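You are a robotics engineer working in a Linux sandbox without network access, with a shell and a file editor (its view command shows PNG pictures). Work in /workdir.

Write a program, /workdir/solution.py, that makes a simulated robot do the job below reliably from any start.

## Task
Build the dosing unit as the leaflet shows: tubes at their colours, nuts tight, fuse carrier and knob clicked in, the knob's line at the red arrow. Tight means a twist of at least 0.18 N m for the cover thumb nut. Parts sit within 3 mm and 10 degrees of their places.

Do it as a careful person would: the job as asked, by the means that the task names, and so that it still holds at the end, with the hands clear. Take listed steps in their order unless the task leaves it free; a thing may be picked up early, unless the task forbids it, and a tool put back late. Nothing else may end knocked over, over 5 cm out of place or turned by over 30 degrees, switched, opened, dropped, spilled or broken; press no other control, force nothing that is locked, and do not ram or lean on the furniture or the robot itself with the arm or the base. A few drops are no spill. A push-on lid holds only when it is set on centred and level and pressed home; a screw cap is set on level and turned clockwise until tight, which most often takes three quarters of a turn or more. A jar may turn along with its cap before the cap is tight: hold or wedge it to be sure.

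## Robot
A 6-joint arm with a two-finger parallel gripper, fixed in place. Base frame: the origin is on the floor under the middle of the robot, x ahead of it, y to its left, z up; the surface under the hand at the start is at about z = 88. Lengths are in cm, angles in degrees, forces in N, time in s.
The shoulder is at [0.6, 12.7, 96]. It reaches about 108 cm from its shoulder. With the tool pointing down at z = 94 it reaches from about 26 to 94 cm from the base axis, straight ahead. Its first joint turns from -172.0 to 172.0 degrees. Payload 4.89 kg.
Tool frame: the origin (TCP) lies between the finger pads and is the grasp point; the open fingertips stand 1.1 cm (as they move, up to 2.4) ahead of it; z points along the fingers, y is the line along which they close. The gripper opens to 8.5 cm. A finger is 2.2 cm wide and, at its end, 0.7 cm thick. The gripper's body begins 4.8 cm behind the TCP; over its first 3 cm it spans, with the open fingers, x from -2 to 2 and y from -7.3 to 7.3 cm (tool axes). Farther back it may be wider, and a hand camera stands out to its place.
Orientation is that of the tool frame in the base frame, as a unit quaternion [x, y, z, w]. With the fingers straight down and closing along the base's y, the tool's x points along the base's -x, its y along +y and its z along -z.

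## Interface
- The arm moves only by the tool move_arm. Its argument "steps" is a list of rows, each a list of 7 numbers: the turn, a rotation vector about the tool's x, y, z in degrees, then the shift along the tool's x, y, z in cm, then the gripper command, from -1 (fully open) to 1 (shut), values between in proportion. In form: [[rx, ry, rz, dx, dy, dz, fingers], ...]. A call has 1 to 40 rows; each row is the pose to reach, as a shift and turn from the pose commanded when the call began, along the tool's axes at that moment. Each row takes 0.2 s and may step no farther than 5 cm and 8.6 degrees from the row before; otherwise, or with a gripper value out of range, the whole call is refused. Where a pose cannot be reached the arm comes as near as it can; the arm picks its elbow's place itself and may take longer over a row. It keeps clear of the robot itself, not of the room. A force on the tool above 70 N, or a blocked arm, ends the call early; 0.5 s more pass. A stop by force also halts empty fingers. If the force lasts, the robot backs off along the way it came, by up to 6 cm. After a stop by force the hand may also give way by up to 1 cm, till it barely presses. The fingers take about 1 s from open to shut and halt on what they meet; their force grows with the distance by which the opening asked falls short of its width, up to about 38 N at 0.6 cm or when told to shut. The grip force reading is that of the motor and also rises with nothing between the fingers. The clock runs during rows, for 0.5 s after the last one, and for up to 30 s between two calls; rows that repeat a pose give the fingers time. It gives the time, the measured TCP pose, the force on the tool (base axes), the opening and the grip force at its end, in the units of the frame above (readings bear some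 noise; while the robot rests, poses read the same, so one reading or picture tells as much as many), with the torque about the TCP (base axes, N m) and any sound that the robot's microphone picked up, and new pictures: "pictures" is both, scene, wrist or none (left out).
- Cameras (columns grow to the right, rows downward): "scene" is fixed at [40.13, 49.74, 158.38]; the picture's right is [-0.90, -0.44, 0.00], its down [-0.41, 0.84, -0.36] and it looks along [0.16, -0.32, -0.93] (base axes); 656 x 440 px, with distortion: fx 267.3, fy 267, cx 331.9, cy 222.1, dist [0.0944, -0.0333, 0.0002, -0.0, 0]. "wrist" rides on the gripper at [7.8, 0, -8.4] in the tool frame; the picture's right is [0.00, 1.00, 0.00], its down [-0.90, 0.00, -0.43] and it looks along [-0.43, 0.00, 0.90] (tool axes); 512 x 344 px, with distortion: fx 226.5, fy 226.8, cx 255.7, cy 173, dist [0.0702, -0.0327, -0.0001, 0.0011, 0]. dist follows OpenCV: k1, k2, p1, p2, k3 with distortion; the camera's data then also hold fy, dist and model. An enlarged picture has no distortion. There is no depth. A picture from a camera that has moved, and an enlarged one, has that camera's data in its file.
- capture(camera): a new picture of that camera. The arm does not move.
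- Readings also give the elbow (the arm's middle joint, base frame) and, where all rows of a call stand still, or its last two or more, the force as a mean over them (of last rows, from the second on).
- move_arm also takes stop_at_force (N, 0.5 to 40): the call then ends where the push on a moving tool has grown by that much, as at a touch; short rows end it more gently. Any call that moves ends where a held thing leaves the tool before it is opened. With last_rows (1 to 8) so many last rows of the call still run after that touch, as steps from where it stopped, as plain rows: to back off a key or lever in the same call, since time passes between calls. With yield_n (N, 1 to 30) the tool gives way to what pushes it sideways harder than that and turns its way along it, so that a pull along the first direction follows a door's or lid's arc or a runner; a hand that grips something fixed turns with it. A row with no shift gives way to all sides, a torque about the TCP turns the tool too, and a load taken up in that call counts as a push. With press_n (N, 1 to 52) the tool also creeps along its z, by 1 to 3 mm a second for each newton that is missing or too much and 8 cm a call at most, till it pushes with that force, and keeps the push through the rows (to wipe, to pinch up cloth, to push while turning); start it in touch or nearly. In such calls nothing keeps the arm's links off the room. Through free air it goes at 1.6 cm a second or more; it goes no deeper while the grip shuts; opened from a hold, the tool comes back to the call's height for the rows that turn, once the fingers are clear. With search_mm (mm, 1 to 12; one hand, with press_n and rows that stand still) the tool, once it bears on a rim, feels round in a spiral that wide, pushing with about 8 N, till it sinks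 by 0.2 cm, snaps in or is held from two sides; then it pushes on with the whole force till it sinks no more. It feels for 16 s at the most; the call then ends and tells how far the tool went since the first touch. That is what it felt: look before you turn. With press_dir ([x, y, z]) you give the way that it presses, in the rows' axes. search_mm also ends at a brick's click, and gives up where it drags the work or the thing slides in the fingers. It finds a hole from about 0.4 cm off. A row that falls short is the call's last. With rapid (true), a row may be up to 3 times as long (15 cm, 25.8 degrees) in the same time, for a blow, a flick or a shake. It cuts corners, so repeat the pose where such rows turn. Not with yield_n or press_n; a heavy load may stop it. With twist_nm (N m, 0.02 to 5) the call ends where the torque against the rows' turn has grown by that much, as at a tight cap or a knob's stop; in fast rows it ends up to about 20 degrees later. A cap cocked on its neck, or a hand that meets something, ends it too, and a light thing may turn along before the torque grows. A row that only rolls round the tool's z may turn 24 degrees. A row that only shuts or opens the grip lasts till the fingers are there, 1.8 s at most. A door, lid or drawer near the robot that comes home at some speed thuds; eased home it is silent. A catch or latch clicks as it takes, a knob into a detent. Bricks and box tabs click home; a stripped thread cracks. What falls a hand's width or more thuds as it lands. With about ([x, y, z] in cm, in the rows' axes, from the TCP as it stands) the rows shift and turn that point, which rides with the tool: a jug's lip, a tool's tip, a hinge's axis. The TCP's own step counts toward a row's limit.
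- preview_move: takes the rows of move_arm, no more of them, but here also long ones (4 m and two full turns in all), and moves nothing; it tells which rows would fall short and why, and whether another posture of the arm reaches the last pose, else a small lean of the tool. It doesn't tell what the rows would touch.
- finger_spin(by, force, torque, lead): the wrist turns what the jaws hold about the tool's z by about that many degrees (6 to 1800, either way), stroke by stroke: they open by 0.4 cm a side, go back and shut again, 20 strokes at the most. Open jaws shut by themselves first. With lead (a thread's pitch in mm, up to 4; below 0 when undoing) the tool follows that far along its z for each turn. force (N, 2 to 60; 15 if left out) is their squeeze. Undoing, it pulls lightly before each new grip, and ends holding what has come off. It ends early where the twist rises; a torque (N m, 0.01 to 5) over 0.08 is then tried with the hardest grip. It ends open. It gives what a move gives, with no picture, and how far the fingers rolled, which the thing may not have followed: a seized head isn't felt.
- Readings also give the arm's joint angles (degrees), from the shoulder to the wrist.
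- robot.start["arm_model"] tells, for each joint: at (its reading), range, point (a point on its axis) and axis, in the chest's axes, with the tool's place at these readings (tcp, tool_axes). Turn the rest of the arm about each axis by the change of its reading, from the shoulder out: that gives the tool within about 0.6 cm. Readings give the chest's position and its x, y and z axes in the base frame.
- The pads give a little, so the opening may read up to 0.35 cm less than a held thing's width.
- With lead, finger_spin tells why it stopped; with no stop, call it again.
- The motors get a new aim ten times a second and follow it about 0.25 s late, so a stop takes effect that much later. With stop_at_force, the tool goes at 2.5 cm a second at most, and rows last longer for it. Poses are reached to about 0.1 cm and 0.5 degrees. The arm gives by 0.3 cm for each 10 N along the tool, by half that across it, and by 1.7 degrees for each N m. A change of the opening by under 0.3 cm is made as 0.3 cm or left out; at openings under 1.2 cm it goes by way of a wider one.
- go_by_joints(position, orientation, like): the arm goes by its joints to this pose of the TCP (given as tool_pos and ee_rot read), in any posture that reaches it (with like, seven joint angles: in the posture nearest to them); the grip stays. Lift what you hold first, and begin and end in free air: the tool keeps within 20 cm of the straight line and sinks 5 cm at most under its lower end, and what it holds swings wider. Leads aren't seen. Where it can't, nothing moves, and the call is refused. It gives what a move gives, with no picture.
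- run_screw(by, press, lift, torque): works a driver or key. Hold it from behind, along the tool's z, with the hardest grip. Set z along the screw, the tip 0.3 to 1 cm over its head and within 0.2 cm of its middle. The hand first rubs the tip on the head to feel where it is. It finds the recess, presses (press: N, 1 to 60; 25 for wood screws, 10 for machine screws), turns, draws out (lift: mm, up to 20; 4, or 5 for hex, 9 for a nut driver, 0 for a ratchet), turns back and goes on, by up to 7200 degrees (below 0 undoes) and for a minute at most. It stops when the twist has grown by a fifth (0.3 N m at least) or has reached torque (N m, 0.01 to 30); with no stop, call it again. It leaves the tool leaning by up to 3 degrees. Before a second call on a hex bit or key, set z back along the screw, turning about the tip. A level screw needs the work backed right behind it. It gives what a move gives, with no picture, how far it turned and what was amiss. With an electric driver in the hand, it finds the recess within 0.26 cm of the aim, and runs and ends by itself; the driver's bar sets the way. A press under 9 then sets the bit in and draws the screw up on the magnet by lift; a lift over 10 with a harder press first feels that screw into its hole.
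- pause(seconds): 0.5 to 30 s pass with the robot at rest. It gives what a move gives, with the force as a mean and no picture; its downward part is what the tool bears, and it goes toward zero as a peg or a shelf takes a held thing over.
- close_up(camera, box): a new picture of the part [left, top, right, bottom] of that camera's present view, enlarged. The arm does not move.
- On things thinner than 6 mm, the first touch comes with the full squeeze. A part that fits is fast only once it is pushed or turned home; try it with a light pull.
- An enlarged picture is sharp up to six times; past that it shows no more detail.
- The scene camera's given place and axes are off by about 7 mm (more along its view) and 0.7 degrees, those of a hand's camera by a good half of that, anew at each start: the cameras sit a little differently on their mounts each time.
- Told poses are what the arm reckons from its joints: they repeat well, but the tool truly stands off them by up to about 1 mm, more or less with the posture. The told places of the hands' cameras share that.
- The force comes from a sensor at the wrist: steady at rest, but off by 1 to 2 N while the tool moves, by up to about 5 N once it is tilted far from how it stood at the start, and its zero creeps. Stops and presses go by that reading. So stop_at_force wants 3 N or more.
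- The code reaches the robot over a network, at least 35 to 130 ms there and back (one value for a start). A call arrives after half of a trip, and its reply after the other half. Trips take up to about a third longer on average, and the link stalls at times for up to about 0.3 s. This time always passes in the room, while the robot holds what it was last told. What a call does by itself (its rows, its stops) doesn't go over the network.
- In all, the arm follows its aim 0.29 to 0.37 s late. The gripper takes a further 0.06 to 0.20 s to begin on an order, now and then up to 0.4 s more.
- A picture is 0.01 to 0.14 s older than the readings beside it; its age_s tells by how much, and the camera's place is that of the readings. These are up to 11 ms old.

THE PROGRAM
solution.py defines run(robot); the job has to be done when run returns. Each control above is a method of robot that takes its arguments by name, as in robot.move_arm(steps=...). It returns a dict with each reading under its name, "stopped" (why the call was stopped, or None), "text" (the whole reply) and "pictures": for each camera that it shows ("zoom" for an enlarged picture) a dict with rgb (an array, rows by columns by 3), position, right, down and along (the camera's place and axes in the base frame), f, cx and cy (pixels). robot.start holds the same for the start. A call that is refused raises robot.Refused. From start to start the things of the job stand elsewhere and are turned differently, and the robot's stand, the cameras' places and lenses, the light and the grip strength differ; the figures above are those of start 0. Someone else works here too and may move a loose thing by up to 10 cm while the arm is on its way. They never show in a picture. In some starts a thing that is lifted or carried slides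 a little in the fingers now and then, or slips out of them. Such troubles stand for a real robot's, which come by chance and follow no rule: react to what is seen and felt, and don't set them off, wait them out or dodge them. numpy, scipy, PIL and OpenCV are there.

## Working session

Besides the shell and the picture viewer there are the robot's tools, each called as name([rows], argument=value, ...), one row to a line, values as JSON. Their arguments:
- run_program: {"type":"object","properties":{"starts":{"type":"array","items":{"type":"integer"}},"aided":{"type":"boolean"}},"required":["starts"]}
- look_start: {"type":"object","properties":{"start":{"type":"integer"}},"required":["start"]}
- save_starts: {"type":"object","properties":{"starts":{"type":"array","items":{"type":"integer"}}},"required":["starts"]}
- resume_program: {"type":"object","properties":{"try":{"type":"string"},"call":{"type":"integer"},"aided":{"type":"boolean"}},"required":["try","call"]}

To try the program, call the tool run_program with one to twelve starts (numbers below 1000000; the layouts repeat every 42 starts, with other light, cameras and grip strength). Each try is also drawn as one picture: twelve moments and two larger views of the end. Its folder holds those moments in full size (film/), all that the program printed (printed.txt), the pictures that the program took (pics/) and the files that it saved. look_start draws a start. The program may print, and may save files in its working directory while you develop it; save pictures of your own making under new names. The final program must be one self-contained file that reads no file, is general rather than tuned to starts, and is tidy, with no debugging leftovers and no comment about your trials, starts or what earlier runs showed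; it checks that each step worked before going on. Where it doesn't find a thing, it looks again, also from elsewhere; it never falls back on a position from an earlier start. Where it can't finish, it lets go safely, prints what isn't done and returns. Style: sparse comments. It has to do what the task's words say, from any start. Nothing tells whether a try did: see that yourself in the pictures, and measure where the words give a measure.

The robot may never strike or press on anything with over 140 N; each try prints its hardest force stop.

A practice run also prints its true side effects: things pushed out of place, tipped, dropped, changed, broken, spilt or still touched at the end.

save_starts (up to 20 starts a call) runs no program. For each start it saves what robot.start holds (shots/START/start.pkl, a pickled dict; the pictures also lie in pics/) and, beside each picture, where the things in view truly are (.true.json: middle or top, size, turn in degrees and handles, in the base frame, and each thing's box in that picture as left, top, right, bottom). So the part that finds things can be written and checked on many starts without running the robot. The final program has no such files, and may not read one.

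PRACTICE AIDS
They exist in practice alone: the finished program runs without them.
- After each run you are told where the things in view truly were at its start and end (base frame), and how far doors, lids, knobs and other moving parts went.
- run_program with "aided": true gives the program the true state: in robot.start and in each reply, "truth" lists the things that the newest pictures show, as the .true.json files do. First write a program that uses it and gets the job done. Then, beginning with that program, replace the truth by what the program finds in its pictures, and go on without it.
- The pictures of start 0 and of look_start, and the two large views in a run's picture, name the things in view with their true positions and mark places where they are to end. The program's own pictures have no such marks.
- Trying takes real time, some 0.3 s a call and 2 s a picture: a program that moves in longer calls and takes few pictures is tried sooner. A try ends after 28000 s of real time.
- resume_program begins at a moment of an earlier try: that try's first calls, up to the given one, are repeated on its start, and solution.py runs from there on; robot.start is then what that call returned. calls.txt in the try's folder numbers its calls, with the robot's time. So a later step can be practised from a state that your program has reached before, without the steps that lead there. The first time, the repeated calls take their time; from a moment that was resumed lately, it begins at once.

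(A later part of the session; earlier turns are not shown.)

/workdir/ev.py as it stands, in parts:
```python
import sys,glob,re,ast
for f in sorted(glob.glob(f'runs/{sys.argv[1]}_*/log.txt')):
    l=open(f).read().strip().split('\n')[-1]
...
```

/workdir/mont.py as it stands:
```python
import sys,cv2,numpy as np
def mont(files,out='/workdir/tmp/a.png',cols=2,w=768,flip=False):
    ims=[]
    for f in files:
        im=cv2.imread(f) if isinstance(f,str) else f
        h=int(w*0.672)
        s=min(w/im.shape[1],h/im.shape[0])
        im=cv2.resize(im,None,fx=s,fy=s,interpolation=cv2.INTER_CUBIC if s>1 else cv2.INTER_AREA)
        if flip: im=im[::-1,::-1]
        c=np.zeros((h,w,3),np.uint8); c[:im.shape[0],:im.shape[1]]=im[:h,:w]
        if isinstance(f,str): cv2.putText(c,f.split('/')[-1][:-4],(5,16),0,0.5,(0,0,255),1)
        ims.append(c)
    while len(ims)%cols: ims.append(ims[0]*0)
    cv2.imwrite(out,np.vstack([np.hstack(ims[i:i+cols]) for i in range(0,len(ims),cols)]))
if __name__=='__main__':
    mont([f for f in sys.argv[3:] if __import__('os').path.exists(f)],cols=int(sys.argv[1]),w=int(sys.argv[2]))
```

run_program(starts=[300,303,307,310,314,317,321,324,328,331,335,338])

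```text
start 300: the program ran to its end; ended at 1150 s after 616 calls; force stops 0; side effects: none; picture: runs/027_start300/film.png
truly, at the start (base frame, cm): pump rotor middle [62.6, -48.5, 90.2], turned -65.0 degrees; pump roller middle [36.8, -31.8, 88.8], turned 31.0 degrees; pump roller middle [56.1, -28.1, 90.0], turned -135.0 degrees; detergent tube cartridge middle [77.1, -33.2, 90.0], turned 135.0 degrees; pump cover middle [8.6, -67.6, 90.0], turned 165.0 degrees; pump rotor middle [58.7, -44.3, 90.2], turned 99.0 degrees; pump roller middle [59.6, -31.6, 90.0], turned -135.0 degrees; pump roller middle [65.6, -39.5, 90.0], turned 118.0 degrees; softener tube cartridge middle [61.6, -17.6, 90.0], turned 135.0 degrees; pump cover middle [22.0, -72.7, 90.0], turned -45.0 degrees; pump rotor middle [47.5, -61.5, 90.2], turned -120.0 degrees; pump roller middle [68.7, -36.7, 90.0], turned 72.0 degrees; pump roller middle [66.7, -44.1, 90.0], turned 8.0 degrees; bleach tube cartridge middle [69.4, -25.4, 90.0], turned 135.0 degrees; pump cover middle [31.2, -83.9, 90.0], turned 42.0 degrees; cover thumb nut middle [29.5, -66.0, 89.9], turned -135.0 degrees
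truly, at the end (base frame, cm): pump rotor middle [51.1, -38.7, 95.1], turned -135.0 degrees; pump roller middle [41.5, -45.7, 95.3], turned 32.0 degrees; pump roller middle [44.0, -48.3, 95.3], turned -150.0 degrees; detergent tube cartridge middle [50.0, -37.6, 95.6], turned -135.0 degrees; pump cover middle [51.6, -39.1, 97.4], turned -135.0 degrees; pump rotor middle [34.4, -55.3, 95.1], turned 44.0 degrees; pump roller middle [52.4, -39.9, 95.3], turned -149.0 degrees; softener tube cartridge middle [41.7, -45.9, 95.6], turned -135.0 degrees; pump cover middle [43.3, -47.5, 97.4], turned -135.0 degrees; pump rotor middle [42.7, -47.0, 95.1], turned -136.0 degrees; pump roller middle [35.7, -56.6, 95.3], turned 31.0 degrees; pump roller middle [49.8, -37.4, 95.3], turned 6.0 degrees; bleach tube cartridge middle [33.3, -54.3, 95.6], turned -135.0 degrees; pump cover middle [34.9, -55.9, 97.4], turned -135.0 degrees; cover thumb nut middle [46.0, -50.3, 97.6], turned -123.0 degrees; cover thumb nut middle [54.3, -41.9, 97.6], turned -121.0 degrees
roller: it left the fingers
roller: it did not go on
The dosing unit is built.

start 303: the program ran to its end; ended at 994 s after 515 calls; force stops 0; side effects: none; picture: runs/027_start303/film.png
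truly, at the start (base frame, cm): pump rotor middle [77.4, 7.3, 90.2], turned 152.0 degrees; pump roller middle [59.5, 19.8, 90.0], turned -90.0 degrees; pump roller middle [64.5, 19.8, 90.0], turned -90.0 degrees; detergent tube cartridge middle [83.0, 31.1, 90.0], turned -180.0 degrees; pump cover middle [50.4, -27.6, 89.5], turned 118.0 degrees; pump rotor middle [83.5, 1.5, 90.2], turned 10.0 degrees; pump roller middle [69.5, 19.8, 90.0], turned -90.0 degrees; pump roller middle [74.5, 19.8, 90.0], turned -90.0 degrees; softener tube cartridge middle [51.4, 32.6, 88.8], turned -174.0 degrees; pump cover middle [72.0, -35.8, 90.0], turned 0.0 degrees; pump rotor middle [78.2, -12.4, 90.2], turned -165.0 degrees; pump roller middle [78.6, 16.3, 90.0], turned 153.0 degrees; pump roller middle [83.5, 17.1, 90.0], turned 144.0 degrees; bleach tube cartridge middle [72.0, 31.1, 90.0], turned -180.0 degrees; pump cover middle [84.7, -36.4, 90.0], turned 41.0 degrees; cover thumb nut middle [73.2, -26.9, 89.9], turned 106.0 degrees
truly, at the end (base frame, cm): pump rotor middle [68.5, -3.0, 95.1], turned -90.0 degrees; pump roller middle [66.7, -14.8, 95.3], turned -106.0 degrees; pump roller middle [66.7, 8.8, 95.3], turned -110.0 degrees; detergent tube cartridge middle [66.9, 8.8, 95.6], turned -90.0 degrees; pump cover middle [69.2, -3.0, 97.4], turned -90.0 degrees; pump rotor middle [68.5, 8.8, 95.1], turned 89.0 degrees; pump roller middle [70.3, -14.7, 95.3], turned -111.0 degrees; pump roller middle [70.3, -3.0, 95.3], turned -112.0 degrees; softener tube cartridge middle [66.9, -3.0, 95.6], turned -90.0 degrees; pump cover middle [69.2, 8.8, 97.4], turned -90.0 degrees; pump rotor middle [68.5, -14.8, 95.1], turned 90.0 degrees; pump roller middle [66.7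, -3.0, 95.3], turned 140.0 degrees; pump roller middle [70.3, 8.8, 95.3], turned 144.0 degrees; bleach tube cartridge middle [67.0, -14.8, 95.6], turned -90.0 degrees; pump cover middle [69.2, -14.8, 97.4], turned -90.0 degrees; cover thumb nut middle [73.0, 8.8, 97.6], turned 117.0 degrees
The dosing unit is built.

start 307: the program ran to its end; ended at 1049 s after 541 calls; force stops 0; side effects: none; picture: runs/027_start307/film.png
truly, at the start (base frame, cm): pump rotor middle [73.0, -36.2, 90.2], turned -47.0 degrees; pump roller middle [69.1, -21.2, 90.0], turned -48.0 degrees; pump roller middle [69.0, -42.9, 90.0], turned -163.0 degrees; detergent tube cartridge middle [91.3, -26.1, 90.0], turned 135.0 degrees; pump cover middle [21.1, -53.7, 89.6], turned 69.0 degrees; pump rotor middle [69.8, -50.7, 90.2], turned 38.0 degrees; pump roller middle [80.6, -36.9, 90.0], turned 5.0 degrees; pump roller middle [73.7, -25.0, 90.0], turned -119.0 degrees; softener tube cartridge middle [75.7, -10.6, 90.0], turned 135.0 degrees; pump cover middle [36.2, -65.6, 90.0], turned -45.0 degrees; pump rotor middle [55.7, -54.9, 90.2], turned 131.0 degrees; pump roller middle [64.5, -46.3, 90.0], turned 70.0 degrees; pump roller middle [79.5, -30.9, 90.0], turned 60.0 degrees; bleach tube cartridge middle [83.5, -18.3, 90.0], turned 135.0 degrees; pump cover middle [43.5, -72.9, 90.0], turned -45.0 degrees; cover thumb nut middle [43.3, -61.5, 89.9], turned 132.0 degrees
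truly, at the end (base frame, cm): pump rotor middle [48.5, -48.3, 95.1], turned -135.0 degrees; pump roller middle [47.3, -47.0, 95.3], turned -19.0 degrees; pump roller middle [64.0, -30.4, 95.3], turned -164.0 degrees; detergent tube cartridge middle [64.2, -30.5, 95.6], turned -135.0 degrees; pump cover middle [49.1, -48.9, 97.4], turned -135.0 degrees; pump rotor middle [65.3, -31.7, 95.1], turned 45.0 degrees; pump roller middle [66.5, -33.0, 95.3], turned 4.0 degrees; pump roller middle [58.1, -41.2, 95.3], turned -135.0 degrees; softener tube cartridge middle [55.9, -38.8, 95.6], turned -135.0 degrees; pump cover middle [65.7, -32.1, 97.4], turned -135.0 degrees; pump rotor middle [56.9, -40.0, 95.1], turned -135.0 degrees; pump roller middle [49.8, -49.6, 95.3], turned 52.0 degrees; pump roller middle [55.7, -38.7, 95.3], turned 47.0 degrees; bleach tube cartridge middle [47.5, -47.2, 95.6], turned -135.0 degrees; pump cover middle [57.4, -40.5, 97.4], turned -135.0 degrees; cover thumb nut middle [60.1, -43.2, 97.6], turned 136.0 degrees
roller: it is no longer there
The dosing unit is built.

start 310: the program ran to its end; ended at 1082 s after 577 calls; force stops 0; side effects: none; picture: runs/027_start310/film.png
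truly, at the start (base frame, cm): pump rotor middle [76.9, 4.4, 90.2], turned -165.0 degrees; pump roller middle [53.8, 13.2, 88.8], turned 107.0 degrees; pump roller middle [65.9, 13.3, 90.0], turned 71.0 degrees; detergent tube cartridge middle [83.0, 26.1, 90.0], turned -180.0 degrees; pump cover middle [54.4, -42.0, 89.7], turned 103.0 degrees; pump rotor middle [83.3, 0.0, 90.2], turned 14.0 degrees; pump roller middle [82.9, 34.6, 88.8], turned 112.0 degrees; pump roller middle [83.0, 15.7, 90.0], turned -105.0 degrees; softener tube cartridge middle [61.0, 26.1, 90.0], turned -180.0 degrees; pump cover middle [72.0, -40.8, 90.0], turned 0.0 degrees; pump rotor middle [80.3, -9.6, 90.2], turned 172.0 degrees; pump roller middle [76.0, 15.9, 90.0], turned 10.0 degrees; pump roller middle [84.6, 10.1, 90.0], turned 148.0 degrees; bleach tube cartridge middle [72.0, 26.1, 90.0], turned -180.0 degrees; pump cover middle [87.9, -40.3, 90.0], turned -179.0 degrees; cover thumb nut middle [72.5, -30.8, 89.9], turned -90.0 degrees
truly, at the end (base frame, cm): pump rotor middle [68.5, -19.8, 95.1], turned 89.0 degrees; pump roller middle [70.3, -8.0, 95.3], turned 108.0 degrees; pump roller middle [70.3, -19.8, 95.3], turned 12.0 degrees; detergent tube cartridge middle [66.9, 3.8, 95.6], turned -90.0 degrees; pump cover middle [69.2, -8.0, 97.4], turned -90.0 degrees; pump rotor middle [68.5, 3.8, 95.1], turned 90.0 degrees; pump roller middle [66.7, -8.0, 95.3], turned 60.0 degrees; pump roller middle [70.3, 3.8, 95.3], turned -118.0 degrees; softener tube cartridge middle [66.9, -8.0, 95.6], turned -90.0 degrees; pump cover middle [69.2, 3.8, 97.4], turned -90.0 degrees; pump rotor middle [68.5, -8.0, 95.1], turned 91.0 degrees; pump roller middle [66.7, -19.8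, 95.3], turned 73.0 degrees; bleach tube cartridge middle [67.0, -19.8, 95.6], turned -90.0 degrees; pump cover middle [69.1, -19.8, 97.4], turned -90.0 degrees; cover thumb nut middle [73.1, -8.0, 97.6], turned -82.0 degrees; cover thumb nut middle [73.1, 3.8, 97.6], turned -82.0 degrees
roller: it left the fingers
fuse: it is no longer there
The dosing unit is built.

start 314: the program ran to its end; ended at 1138 s after 586 calls; force stops 0; side effects: none; picture: runs/027_start314/film.png
truly, at the start (base frame, cm): pump rotor middle [65.3, -30.2, 90.2], turned -13.0 degrees; pump roller middle [60.7, -26.7, 90.0], turned 159.0 degrees; pump roller middle [70.3, -40.0, 90.0], turned -117.0 degrees; detergent tube cartridge middle [84.2, -33.2, 90.0], turned 135.0 degrees; pump cover middle [15.3, -65.5, 90.0], turned 31.0 degrees; pump rotor middle [61.6, -48.9, 90.2], turned 3.0 degrees; pump roller middle [66.5, -45.7, 90.0], turned 102.0 degrees; softener tube cartridge middle [68.6, -17.6, 90.0], turned 135.0 degrees; pump cover middle [29.1, -72.7, 90.0], turned -45.0 degrees; pump rotor middle [50.4, -59.1, 90.2], turned 137.0 degrees; pump roller middle [73.2, -37.2, 90.0], turned -112.0 degrees; pump roller middle [64.9, -51.9, 90.0], turned -37.0 degrees; bleach tube cartridge middle [76.4, -25.4, 90.0], turned 135.0 degrees; pump cover middle [34.1, -82.5, 90.0], turned 136.0 degrees; cover thumb nut middle [36.5, -66.0, 89.9], turned -135.0 degrees; cover thumb nut middle [41.6, -70.7, 89.9], turned -48.0 degrees
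truly, at the end (base frame, cm): pump rotor middle [58.1, -38.7, 95.1], turned 45.0 degrees; pump roller middle [59.4, -40.0, 95.3], turned 157.0 degrees; pump roller middle [48.5, -45.8, 95.3], turned -151.0 degrees; detergent tube cartridge middle [57.1, -37.6, 95.6], turned -135.0 degrees; pump cover middle [58.7, -39.2, 97.4], turned -135.0 degrees; pump rotor middle [49.8, -47.1, 95.1], turned 46.0 degrees; pump roller middle [42.7, -56.6, 95.3], turned 60.0 degrees; pump roller middle [40.2, -54.1, 95.3], turned -112.0 degrees; softener tube cartridge middle [48.7, -45.9, 95.6], turned -135.0 degrees; pump cover middle [42.0, -55.9, 97.4], turned -134.0 degrees; pump rotor middle [41.5, -55.4, 95.1], turned 45.0 degrees; pump roller middle [51.1, -48.3, 95.3], turned -126.0 degrees; pump roller middle [56.9, -37.4, 95.3], turned 112.0 degrees; bleach tube cartridge middle [40.4, -54.2, 95.6], turned -135.0 degrees; pump cover middle [50.4, -47.5, 97.4], turned -135.0 degrees; cover thumb nut middle [61.4, -41.9, 97.6], turned -121.0 degrees
rotor: it is no longer there
fuse: it is no longer there
fuse: it is no longer there
The dosing unit is built.

start 317: the program ran to its end; ended at 1674 s after 679 calls; force stops 0; side effects: none; picture: runs/027_start317/film.png
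truly, at the start (base frame, cm): pump rotor middle [65.5, 50.6, 90.2], turned -51.0 degrees; pump roller middle [38.7, 45.5, 90.0], turned -45.0 degrees; pump roller middle [44.4, 48.9, 90.0], turned 117.0 degrees; detergent tube cartridge middle [47.3, 70.1, 90.0], turned -135.0 degrees; pump cover middle [68.7, 6.0, 89.5], turned 54.0 degrees; pump rotor middle [59.2, 51.7, 90.2], turned -172.0 degrees; pump roller middle [71.3, 49.6, 90.0], turned -179.0 degrees; pump roller middle [46.2, 52.5, 90.0], turned -120.0 degrees; softener tube cartridge middle [31.8, 54.5, 90.0], turned -135.0 degrees; pump cover middle [86.8, 15.0, 90.0], turned 45.0 degrees; pump rotor middle [72.0, 40.7, 90.2], turned 161.0 degrees; pump roller middle [56.4, 57.5, 90.0], turned 167.0 degrees; pump roller middle [60.0, 59.5, 90.0], turned -108.0 degrees; bleach tube cartridge middle [39.5, 62.3, 90.0], turned -135.0 degrees; pump cover middle [98.8, 25.0, 90.0], turned -2.0 degrees; cover thumb nut middle [77.6, 19.7, 89.9], turned -164.0 degrees
truly, at the end (base frame, cm): pump rotor middle [52.8, 44.0, 95.1], turned -44.0 degrees; pump roller middle [70.7, 28.6, 95.3], turned 59.0 degrees; pump roller middle [68.2, 26.1, 95.3], turned 55.0 degrees; detergent tube cartridge middle [51.7, 43.0, 95.6], turned -45.0 degrees; pump cover middle [61.6, 36.2, 97.4], turned -45.0 degrees; pump rotor middle [69.5, 27.3, 95.1], turned 135.0 degrees; pump roller middle [51.5, 42.7, 95.3], turned -175.0 degrees; pump roller middle [59.9, 34.4, 95.3], turned -136.0 degrees; softener tube cartridge middle [60.0, 34.6, 95.6], turned -45.0 degrees; pump cover middle [53.3, 44.5, 97.4], turned -45.0 degrees; pump rotor middle [61.1, 35.7, 95.1], turned 135.0 degrees; pump roller middle [62.4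, 36.9, 95.3], turned -157.0 degrees; pump roller middle [54.0, 45.3, 95.3], turned -112.0 degrees; bleach tube cartridge middle [68.4, 26.2, 95.6], turned -45.0 degrees; pump cover middle [70.0, 27.8, 97.4], turned -45.0 degrees; cover thumb nut middle [64.4, 38.9, 97.6], turned -154.0 degrees
roller: it left the fingers
roller: the fingers met something
roller: the fingers met something
roller: the fingers met something
roller: the fingers met something
fuse: it is no longer there
The dosing unit is built.

start 321: the program ran to its end; ended at 1009 s after 534 calls; force stops 0; side effects: none; picture: runs/027_start321/film.png
truly, at the start (base frame, cm): pump rotor middle [89.0, 4.2, 90.2], turned -68.0 degrees; pump roller middle [58.9, -3.9, 88.8], turned 168.0 degrees; pump roller middle [69.5, 4.8, 90.0], turned -90.0 degrees; detergent tube cartridge middle [88.0, 16.1, 90.0], turned -180.0 degrees; pump cover middle [63.2, -49.9, 90.0], turned 71.0 degrees; pump rotor middle [88.5, -13.5, 90.2], turned 10.0 degrees; pump roller middle [81.7, -0.4, 90.0], turned 180.0 degrees; pump roller middle [90.4, -2.2, 90.0], turned 65.0 degrees; softener tube cartridge middle [56.9, 12.1, 88.8], turned -11.0 degrees; pump cover middle [80.3, -51.5, 90.0], turned -69.0 degrees; pump rotor middle [83.0, -23.7, 90.2], turned 93.0 degrees; pump roller middle [83.6, 2.9, 90.0], turned -15.0 degrees; pump roller middle [82.9, 8.2, 90.0], turned -126.0 degrees; bleach tube cartridge middle [77.0, 16.1, 90.0], turned -180.0 degrees; pump cover middle [93.7, -51.0, 89.8], turned -108.0 degrees; cover thumb nut middle [77.5, -40.8, 89.9], turned -90.0 degrees
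truly, at the end (base frame, cm): pump rotor middle [73.5, -18.0, 95.1], turned -89.0 degrees; pump roller middle [71.7, -29.8, 95.3], turned 168.0 degrees; pump roller middle [71.7, -6.2, 95.3], turned -102.0 degrees; detergent tube cartridge middle [71.9, -6.2, 95.6], turned -90.0 degrees; pump cover middle [74.2, -6.2, 97.4], turned -90.0 degrees; pump rotor middle [73.5, -29.8, 95.1], turned -90.0 degrees; pump roller middle [75.3, -29.8, 95.3], turned -3.0 degrees; pump roller middle [71.7, -18.0, 95.3], turned 4.0 degrees; softener tube cartridge middle [71.9, -18.0, 95.6], turned -90.0 degrees; pump cover middle [74.3, -18.0, 97.4], turned -90.0 degrees; pump rotor middle [73.5, -6.2, 95.1], turned 90.0 degrees; pump roller middle [75.3, -18.0, 95.3], turned -31.0 degrees; pump roller middle [75.2, -6.2, 95.3], turned -141.0 degrees; bleach tube cartridge middle [72.0, -29.9, 95.6], turned -90.0 degrees; pump cover middle [74.2, -29.9, 97.4], turned -90.0 degrees; cover thumb nut middle [78.0, -6.2, 97.6], turned -78.0 degrees
The dosing unit is built.

start 324: the program ran to its end; ended at 1165 s after 599 calls; force stops 0; side effects: none; picture: runs/027_start324/film.png
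truly, at the start (base frame, cm): pump rotor middle [69.7, -55.5, 90.2], turned -65.0 degrees; pump roller middle [52.3, -26.0, 88.8], turned 13.0 degrees; pump roller middle [65.9, -40.0, 90.0], turned 122.0 degrees; detergent tube cartridge middle [84.2, -40.2, 90.0], turned 135.0 degrees; pump cover middle [12.7, -76.2, 89.8], turned 120.0 degrees; pump rotor middle [63.6, -59.3, 90.2], turned -145.0 degrees; pump roller middle [70.0, -37.9, 90.0], turned -142.0 degrees; pump roller middle [68.2, -43.5, 90.0], turned -150.0 degrees; softener tube cartridge middle [68.7, -24.7, 90.0], turned 135.0 degrees; pump cover middle [29.1, -79.8, 90.0], turned -45.0 degrees; pump rotor middle [49.4, -68.9, 90.2], turned -45.0 degrees; pump roller middle [67.9, -50.8, 90.0], turned 172.0 degrees; pump roller middle [74.5, -48.0, 90.0], turned -36.0 degrees; bleach tube cartridge middle [76.4, -32.5, 90.0], turned 135.0 degrees; pump cover middle [34.2, -92.7, 90.0], turned -118.0 degrees; cover thumb nut middle [34.6, -71.3, 89.9], turned 47.0 degrees
truly, at the end (base frame, cm): pump rotor middle [49.8, -54.1, 95.1], turned -136.0 degrees; pump roller middle [57.0, -44.5, 95.3], turned -2.0 degrees; pump roller middle [40.2, -61.1, 95.3], turned 71.0 degrees; detergent tube cartridge middle [57.2, -44.6, 95.6], turned -135.0 degrees; pump cover middle [42.0, -62.9, 97.4], turned -135.0 degrees; pump rotor middle [58.2, -45.7, 95.1], turned -135.0 degrees; pump roller middle [51.1, -55.4, 95.3], turned -159.0 degrees; pump roller middle [42.8, -63.7, 95.3], turned 138.0 degrees; softener tube cartridge middle [48.7, -52.9, 95.6], turned -135.0 degrees; pump cover middle [58.7, -46.2, 97.4], turned -136.0 degrees; pump rotor middle [41.5, -62.4, 95.1], turned 44.0 degrees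; pump roller middle [59.5, -47.0, 95.3], turned 168.0 degrees; pump roller middle [48.6, -52.8, 95.3], turned -39.0 degrees; bleach tube cartridge middle [40.4, -61.3, 95.6], turned -135.0 degrees; pump cover middle [50.3, -54.5, 97.4], turned -135.0 degrees; cover thumb nut middle [53.1, -57.3, 97.6], turned 56.0 degrees
cover: it left the fingers
fuse: it is no longer there
The dosing unit is built.

start 328: the program ran to its end; ended at 1009 s after 557 calls; force stops 0; side effects: none; picture: runs/027_start328/film.png
truly, at the start (base frame, cm): pump rotor middle [63.4, 63.6, 90.2], turned 122.0 degrees; pump roller middle [42.2, 49.0, 90.0], turned -45.0 degrees; pump roller middle [47.9, 53.0, 90.0], turned 42.0 degrees; detergent tube cartridge middle [50.9, 73.6, 90.0], turned -135.0 degrees; pump cover middle [87.0, 7.1, 90.0], turned 40.0 degrees; pump rotor middle [68.4, 50.4, 90.2], turned -157.0 degrees; pump roller middle [52.5, 59.3, 90.0], turned -121.0 degrees; pump roller middle [67.3, 60.1, 90.0], turned -131.0 degrees; softener tube cartridge middle [32.6, 47.3, 88.8], turned 38.0 degrees; pump cover middle [90.4, 18.5, 90.0], turned 45.0 degrees; pump rotor middle [76.2, 47.9, 90.2], turned -78.0 degrees; pump roller middle [63.9, 55.2, 90.0], turned 0.0 degrees; pump roller middle [55.7, 65.1, 90.0], turned -163.0 degrees; bleach tube cartridge middle [43.1, 65.8, 90.0], turned -135.0 degrees; pump cover middle [98.2, 28.4, 90.0], turned -143.0 degrees; cover thumb nut middle [83.7, 26.0, 89.9], turned -45.0 degrees
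truly, at the end (base frame, cm): pump rotor middle [56.4, 47.6, 95.1], turned 135.0 degrees; pump roller middle [57.6, 48.8, 95.3], turned -45.0 degrees; pump roller middle [71.7, 29.6, 95.3], turned -5.0 degrees; detergent tube cartridge middle [55.2, 46.6, 95.6], turned -45.0 degrees; pump cover middle [56.9, 48.1, 97.4], turned -45.0 degrees; pump rotor middle [73.0, 30.9, 95.1], turned 135.0 degrees; pump roller middle [66.0, 40.5, 95.3], turned -123.0 degrees; pump roller middle [55.1, 46.3, 95.3], turned -133.0 degrees; softener tube cartridge middle [63.5, 38.1, 95.6], turned -45.0 degrees; pump cover middle [65.2, 39.8, 97.4], turned -45.0 degrees; pump rotor middle [64.7, 39.2, 95.1], turned -45.0 degrees; pump roller middle [74.3, 32.1, 95.3], turned -23.0 degrees; pump roller middle [63.5, 38.0, 95.3], turned 177.0 degrees; bleach tube cartridge middle [72.0, 29.8, 95.6], turned -45.0 degrees; pump cover middle [73.5, 31.4, 97.4], turned -45.0 degrees; cover thumb nut middle [67.9, 42.5, 97.6], turned -35.0 degrees
The dosing unit is built.

start 331: the program ran to its end; ended at 1100 s after 594 calls; force stops 0; side effects: none; picture: runs/027_start331/film.png
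truly, at the start (base frame, cm): pump rotor middle [52.6, -59.4, 90.2], turned -8.0 degrees; pump roller middle [50.6, -30.1, 90.0], turned -105.0 degrees; pump roller middle [64.0, -39.8, 90.0], turned 141.0 degrees; detergent tube cartridge middle [77.1, -40.2, 90.0], turned 135.0 degrees; pump cover middle [8.2, -66.4, 89.6], turned -165.0 degrees; pump rotor middle [61.0, -42.1, 90.2], turned 43.0 degrees; pump roller middle [56.4, -38.1, 90.0], turned 22.0 degrees; pump roller middle [55.8, -52.5, 90.0], turned -44.0 degrees; softener tube cartridge middle [61.6, -24.7, 90.0], turned 135.0 degrees; pump cover middle [19.7, -80.5, 90.0], turned -121.0 degrees; pump rotor middle [44.4, -64.9, 90.2], turned -32.0 degrees; pump roller middle [65.4, -48.6, 90.0], turned 81.0 degrees; pump roller middle [63.2, -51.8, 90.0], turned 34.0 degrees; bleach tube cartridge middle [69.4, -32.5, 90.0], turned 135.0 degrees; pump cover middle [29.3, -87.0, 90.0], turned -45.0 degrees; cover thumb nut middle [29.5, -73.0, 89.9], turned -135.0 degrees
truly, at the end (base frame, cm): pump rotor middle [51.1, -45.7, 95.1], turned 44.0 degrees; pump roller middle [49.9, -44.5, 95.3], turned -117.0 degrees; pump roller middle [52.4, -47.0, 95.3], turned 123.0 degrees; detergent tube cartridge middle [50.0, -44.7, 95.6], turned -135.0 degrees; pump cover middle [34.9, -62.9, 97.4], turned -135.0 degrees; pump rotor middle [42.7, -54.1, 95.1], turned 46.0 degrees; pump roller middle [33.2, -61.1, 95.3], turned -42.0 degrees; pump roller middle [35.7, -63.7, 95.3], turned 125.0 degrees; softener tube cartridge middle [41.6, -53.0, 95.6], turned -135.0 degrees; pump cover middle [51.6, -46.3, 97.4], turned -135.0 degrees; pump rotor middle [34.4, -62.4, 95.1], turned 44.0 degrees; pump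 roller middle [41.4, -52.9, 95.3], turned 68.0 degrees; pump roller middle [44.0, -55.3, 95.3], turned 77.0 degrees; bleach tube cartridge middle [33.3, -61.3, 95.6], turned -135.0 degrees; pump cover middle [43.3, -54.6, 97.4], turned -135.0 degrees; cover thumb nut middle [46.0, -57.3, 97.6], turned -125.0 degrees
rotor: it left the fingers
fuse: it is no longer there
fuse: it left the fingers
The dosing unit is built.

start 335: the program ran to its end; ended at 1153 s after 578 calls; force stops 0; side effects: none; picture: runs/027_start335/film.png
truly, at the start (base frame, cm): pump rotor middle [51.1, 74.4, 90.2], turned -131.0 degrees; pump roller middle [31.6, 59.6, 90.0], turned -45.0 degrees; pump roller middle [35.1, 63.1, 90.0], turned -45.0 degrees; detergent tube cartridge middle [40.2, 84.2, 90.0], turned -135.0 degrees; pump cover middle [63.0, 17.1, 89.5], turned 179.0 degrees; pump rotor middle [61.5, 63.6, 90.2], turned 55.0 degrees; pump roller middle [46.2, 76.2, 90.0], turned 140.0 degrees; pump roller middle [49.4, 70.0, 90.0], turned 6.0 degrees; softener tube cartridge middle [21.0, 58.7, 88.8], turned -148.0 degrees; pump cover middle [85.1, 25.4, 90.0], turned 50.0 degrees; pump rotor middle [72.5, 48.6, 90.2], turned -170.0 degrees; pump roller middle [43.0, 74.4, 90.0], turned -178.0 degrees; pump roller middle [54.7, 62.8, 90.0], turned -81.0 degrees; bleach tube cartridge middle [32.5, 76.4, 90.0], turned -135.0 degrees; pump cover middle [92.6, 40.1, 89.8], turned -87.0 degrees; cover thumb nut middle [73.0, 36.6, 89.9], turned -45.0 degrees
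truly, at the end (base frame, cm): pump rotor middle [62.4, 41.5, 95.1], turned 135.0 degrees; pump roller middle [47.0, 59.4, 95.3], turned 164.0 degrees; pump roller middle [63.6, 42.7, 95.3], turned -63.0 degrees; detergent tube cartridge middle [44.6, 57.1, 95.6], turned -45.0 degrees; pump cover middle [54.6, 50.4, 97.4], turned -45.0 degrees; pump rotor middle [54.1, 49.8, 95.1], turned 134.0 degrees; pump roller middle [55.3, 51.1, 95.3], turned 124.0 degrees; pump roller middle [44.5, 56.9, 95.3], turned 5.0 degrees; softener tube cartridge middle [53.0, 48.7, 95.6], turned -45.0 degrees; pump cover middle [46.2, 58.7, 97.4], turned -45.0 degrees; pump rotor middle [45.7, 58.2, 95.1], turned 136.0 degrees; pump roller middle [52.8, 48.6, 95.3], turned -96.0 degrees; bleach tube cartridge middle [61.3, 40.3, 95.6], turned -45.0 degrees; pump cover middle [63.0, 42.0, 97.4], turned -45.0 degrees; cover thumb nut middle [57.3, 53.0, 97.6], turned -35.0 degrees; cover thumb nut middle [49.0, 61.4, 97.6], turned -37.0 degrees
rotor: it left the fingers
cover: it left the fingers
The dosing unit is built.

start 338: the program ran to its end; ended at 1097 s after 564 calls; force stops 0; side effects: none; picture: runs/027_start338/film.png
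truly, at the start (base frame, cm): pump rotor middle [59.4, 61.1, 90.2], turned 78.0 degrees; pump roller middle [31.6, 52.5, 90.0], turned -45.0 degrees; pump roller middle [36.9, 57.4, 90.0], turned 22.0 degrees; detergent tube cartridge middle [40.2, 77.1, 90.0], turned -135.0 degrees; pump cover middle [72.7, 9.9, 90.0], turned 136.0 degrees; pump rotor middle [62.5, 53.7, 90.2], turned -28.0 degrees; pump roller middle [49.3, 69.4, 90.0], turned -37.0 degrees; pump roller middle [39.5, 60.5, 90.0], turned 31.0 degrees; softener tube cartridge middle [18.5, 52.2, 88.8], turned 163.0 degrees; pump cover middle [82.0, 19.5, 90.0], turned -150.0 degrees; pump rotor middle [72.8, 49.8, 90.2], turned 138.0 degrees; pump roller middle [54.5, 55.6, 90.0], turned 145.0 degrees; pump roller middle [49.7, 60.2, 90.0], turned -134.0 degrees; bleach tube cartridge middle [32.5, 69.4, 90.0], turned -135.0 degrees; pump cover middle [90.0, 30.8, 90.0], turned 135.0 degrees; cover thumb nut middle [71.2, 25.7, 89.9], turned 141.0 degrees
truly, at the end (base frame, cm): pump rotor middle [54.1, 42.8, 95.1], turned 135.0 degrees; pump roller middle [47.0, 52.3, 95.3], turned 167.0 degrees; pump roller middle [61.1, 33.1, 95.3], turned 5.0 degrees; detergent tube cartridge middle [44.7, 49.9, 95.6], turned -45.0 degrees; pump cover middle [54.6, 43.3, 97.4], turned -45.0 degrees; pump rotor middle [62.4, 34.4, 95.1], turned -45.0 degrees; pump roller middle [55.3, 44.0, 95.3], turned -56.0 degrees; pump roller middle [63.7, 35.6, 95.3], turned 17.0 degrees; softener tube cartridge middle [53.0, 41.7, 95.6], turned -45.0 degrees; pump cover middle [46.2, 51.6, 97.4], turned -45.0 degrees; pump rotor middle [45.7, 51.1, 95.1], turned 134.0 degrees; pump roller middle [52.8, 41.5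, 95.3], turned 133.0 degrees; bleach tube cartridge middle [61.4, 33.3, 95.6], turned -45.0 degrees; pump cover middle [63.0, 34.9, 97.4], turned -45.0 degrees; cover thumb nut middle [57.3, 46.0, 97.6], turned 149.0 degrees; cover thumb nut middle [49.0, 54.3, 97.6], turned -33.0 degrees
rotor: it is no longer there
fuse: it is no longer there
The dosing unit is built.
```

```bash
cd /workdir && for d in runs/027_*; do echo $d $(ls $d/pics/*.png | wc -l) $(ls $d/pics/*.png | tail -3 | xargs -n1 basename); done; python3 - <<'E'
import cv2,glob
im=cv2.imread('runs/027_start300/film.png'); print(im.shape)
E
```

```text
runs/027_start300 133 654_zoom.png 661_zoom.png 672_zoom.png
runs/027_start303 109 550_zoom.png 558_zoom.png 566_zoom.png
runs/027_start307 113 576_zoom.png 584_zoom.png 594_zoom.png
runs/027_start310 124 615_zoom.png 623_zoom.png 630_zoom.png
runs/027_start314 128 624_zoom.png 632_zoom.png 640_zoom.png
runs/027_start317 173 719_zoom.png 727_zoom.png 734_zoom.png
runs/027_start321 117 572_zoom.png 579_zoom.png 586_zoom.png
runs/027_start324 128 640_zoom.png 648_zoom.png 655_zoom.png
runs/027_start328 117 591_zoom.png 599_zoom.png 610_zoom.png
runs/027_start331 125 632_zoom.png 640_zoom.png 647_zoom.png
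runs/027_start335 123 613_zoom.png 622_zoom.png 632_zoom.png
runs/027_start338 119 599_zoom.png 608_zoom.png 618_zoom.png
(1000, 1280, 3)
```

View /workdir/runs/027_start317/film.png

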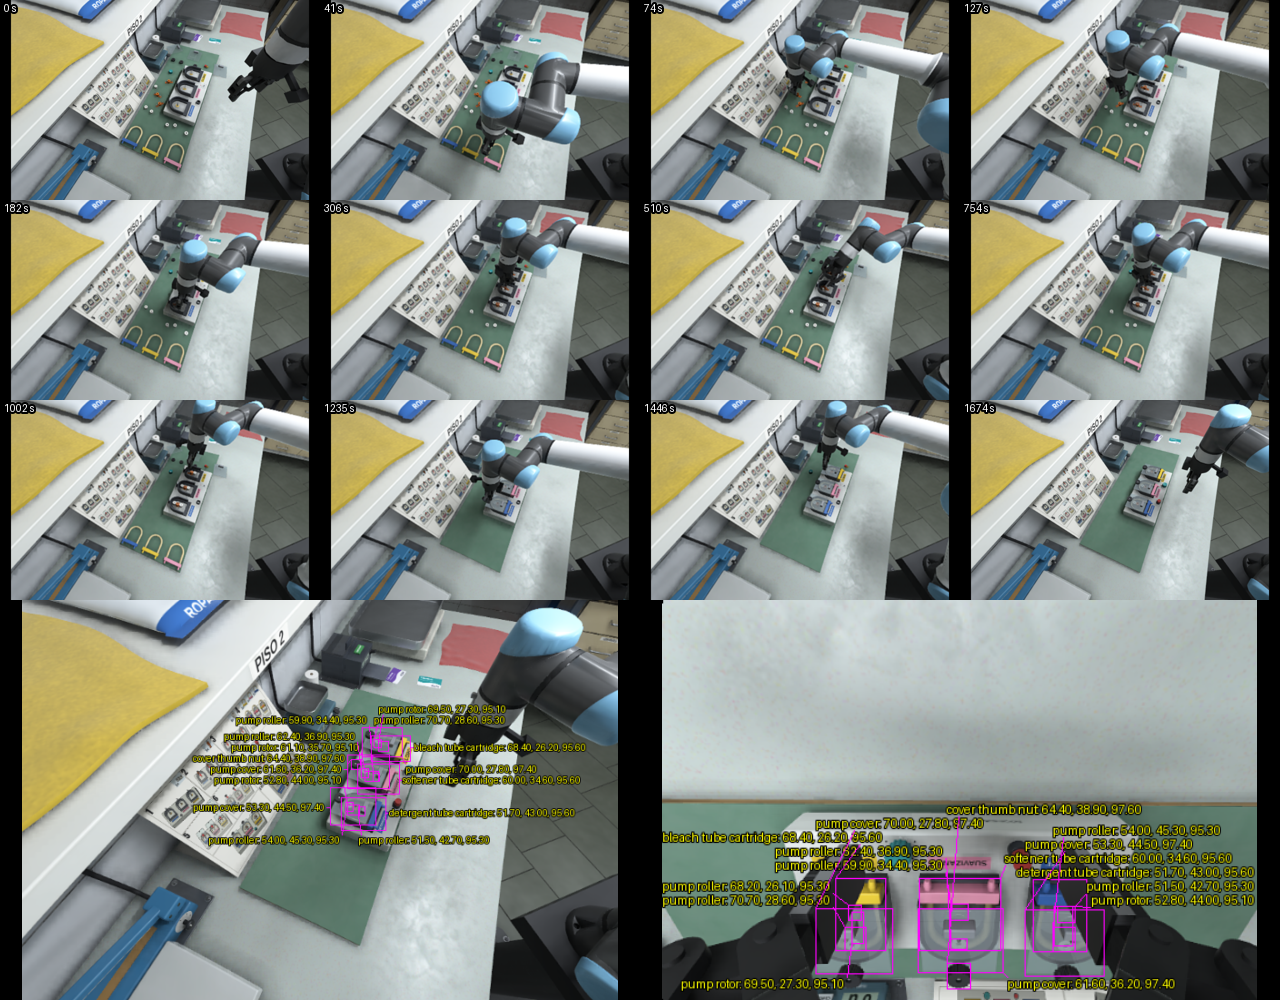

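```bash
cd /workdir && cat > tmp/endpics.py <<'E'
import cv2,glob,sys,json,numpy as np
rows=[]
for d in sorted(glob.glob(f'runs/{sys.argv[1]}_*')):
    P=sorted(glob.glob(d+'/pics/*_zoom.png')); fuse=P[-1]; knob=None
    for p in P[-2:-25:-1]:
        im=cv2.imread(p); h=cv2.cvtColor(im,cv2.COLOR_BGR2HSV); H,W=h.shape[:2]; c=h[H//2-50:H//2+50,W//2-50:W//2+50]
        if ((abs(c[...,0].astype(int)-92)<8)&(c[...,1]>110)).mean()>.5: knob=p; break
    t=[cv2.resize(cv2.imread(p)[:,70:-70],(300,278)) for p in (knob,fuse)]
    cv2.putText(t[0],d[-3:],(5,22),0,.8,(255,0,255),2); rows.append(np.hstack(t))
while len(rows)%3: rows.append(rows[0]*0)
cv2.imwrite('tmp/a.png',np.vstack([np.hstack(rows[i:i+3]) for i in range(0,len(rows),3)]))
E
python3 tmp/endpics.py 027
```

```text
(no output)
```

View /workdir/tmp/a.png

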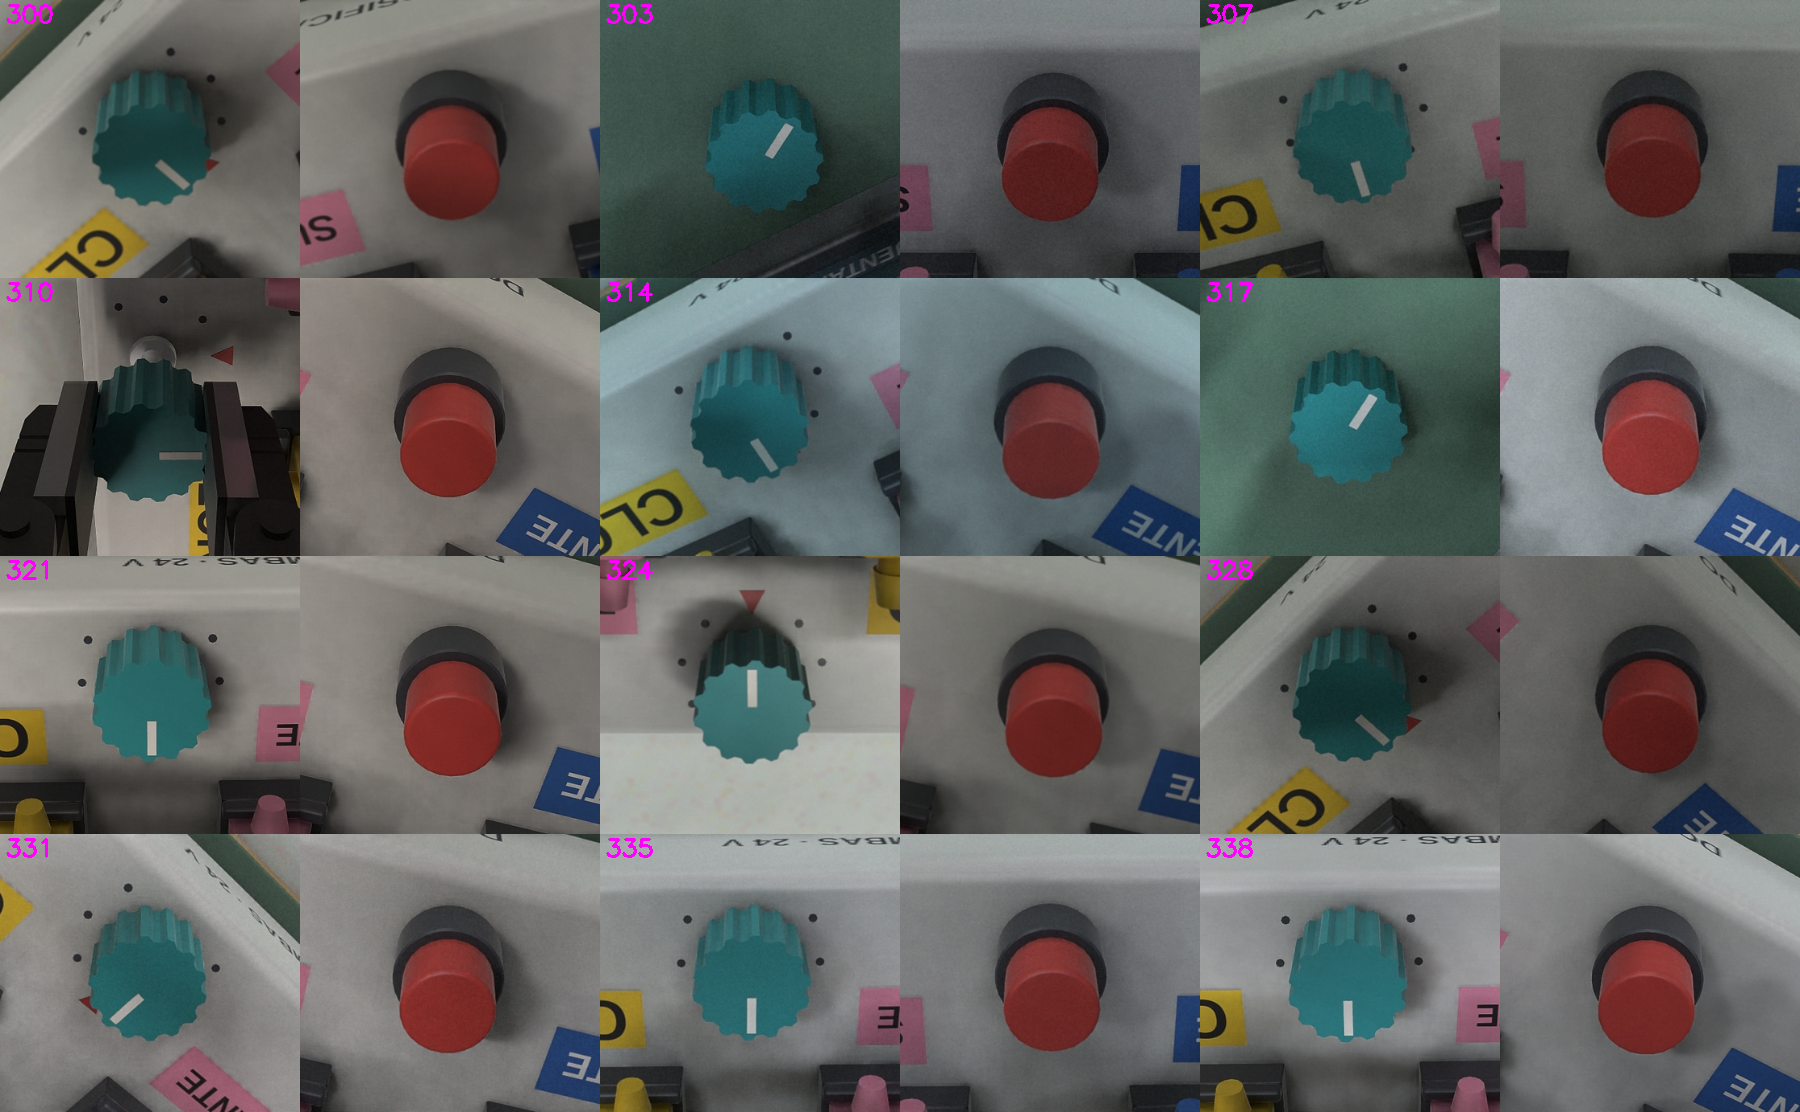

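```bash
cd /workdir && python3 mont.py 7 280 $(ls runs/027_start303/pics/*.png | tail -7) $(ls runs/027_start310/pics/*.png | tail -14) $(ls runs/027_start317/pics/*.png | tail -14) $(ls runs/027_start314/pics/*.png | tail -14)
```

```text
(no output)
```

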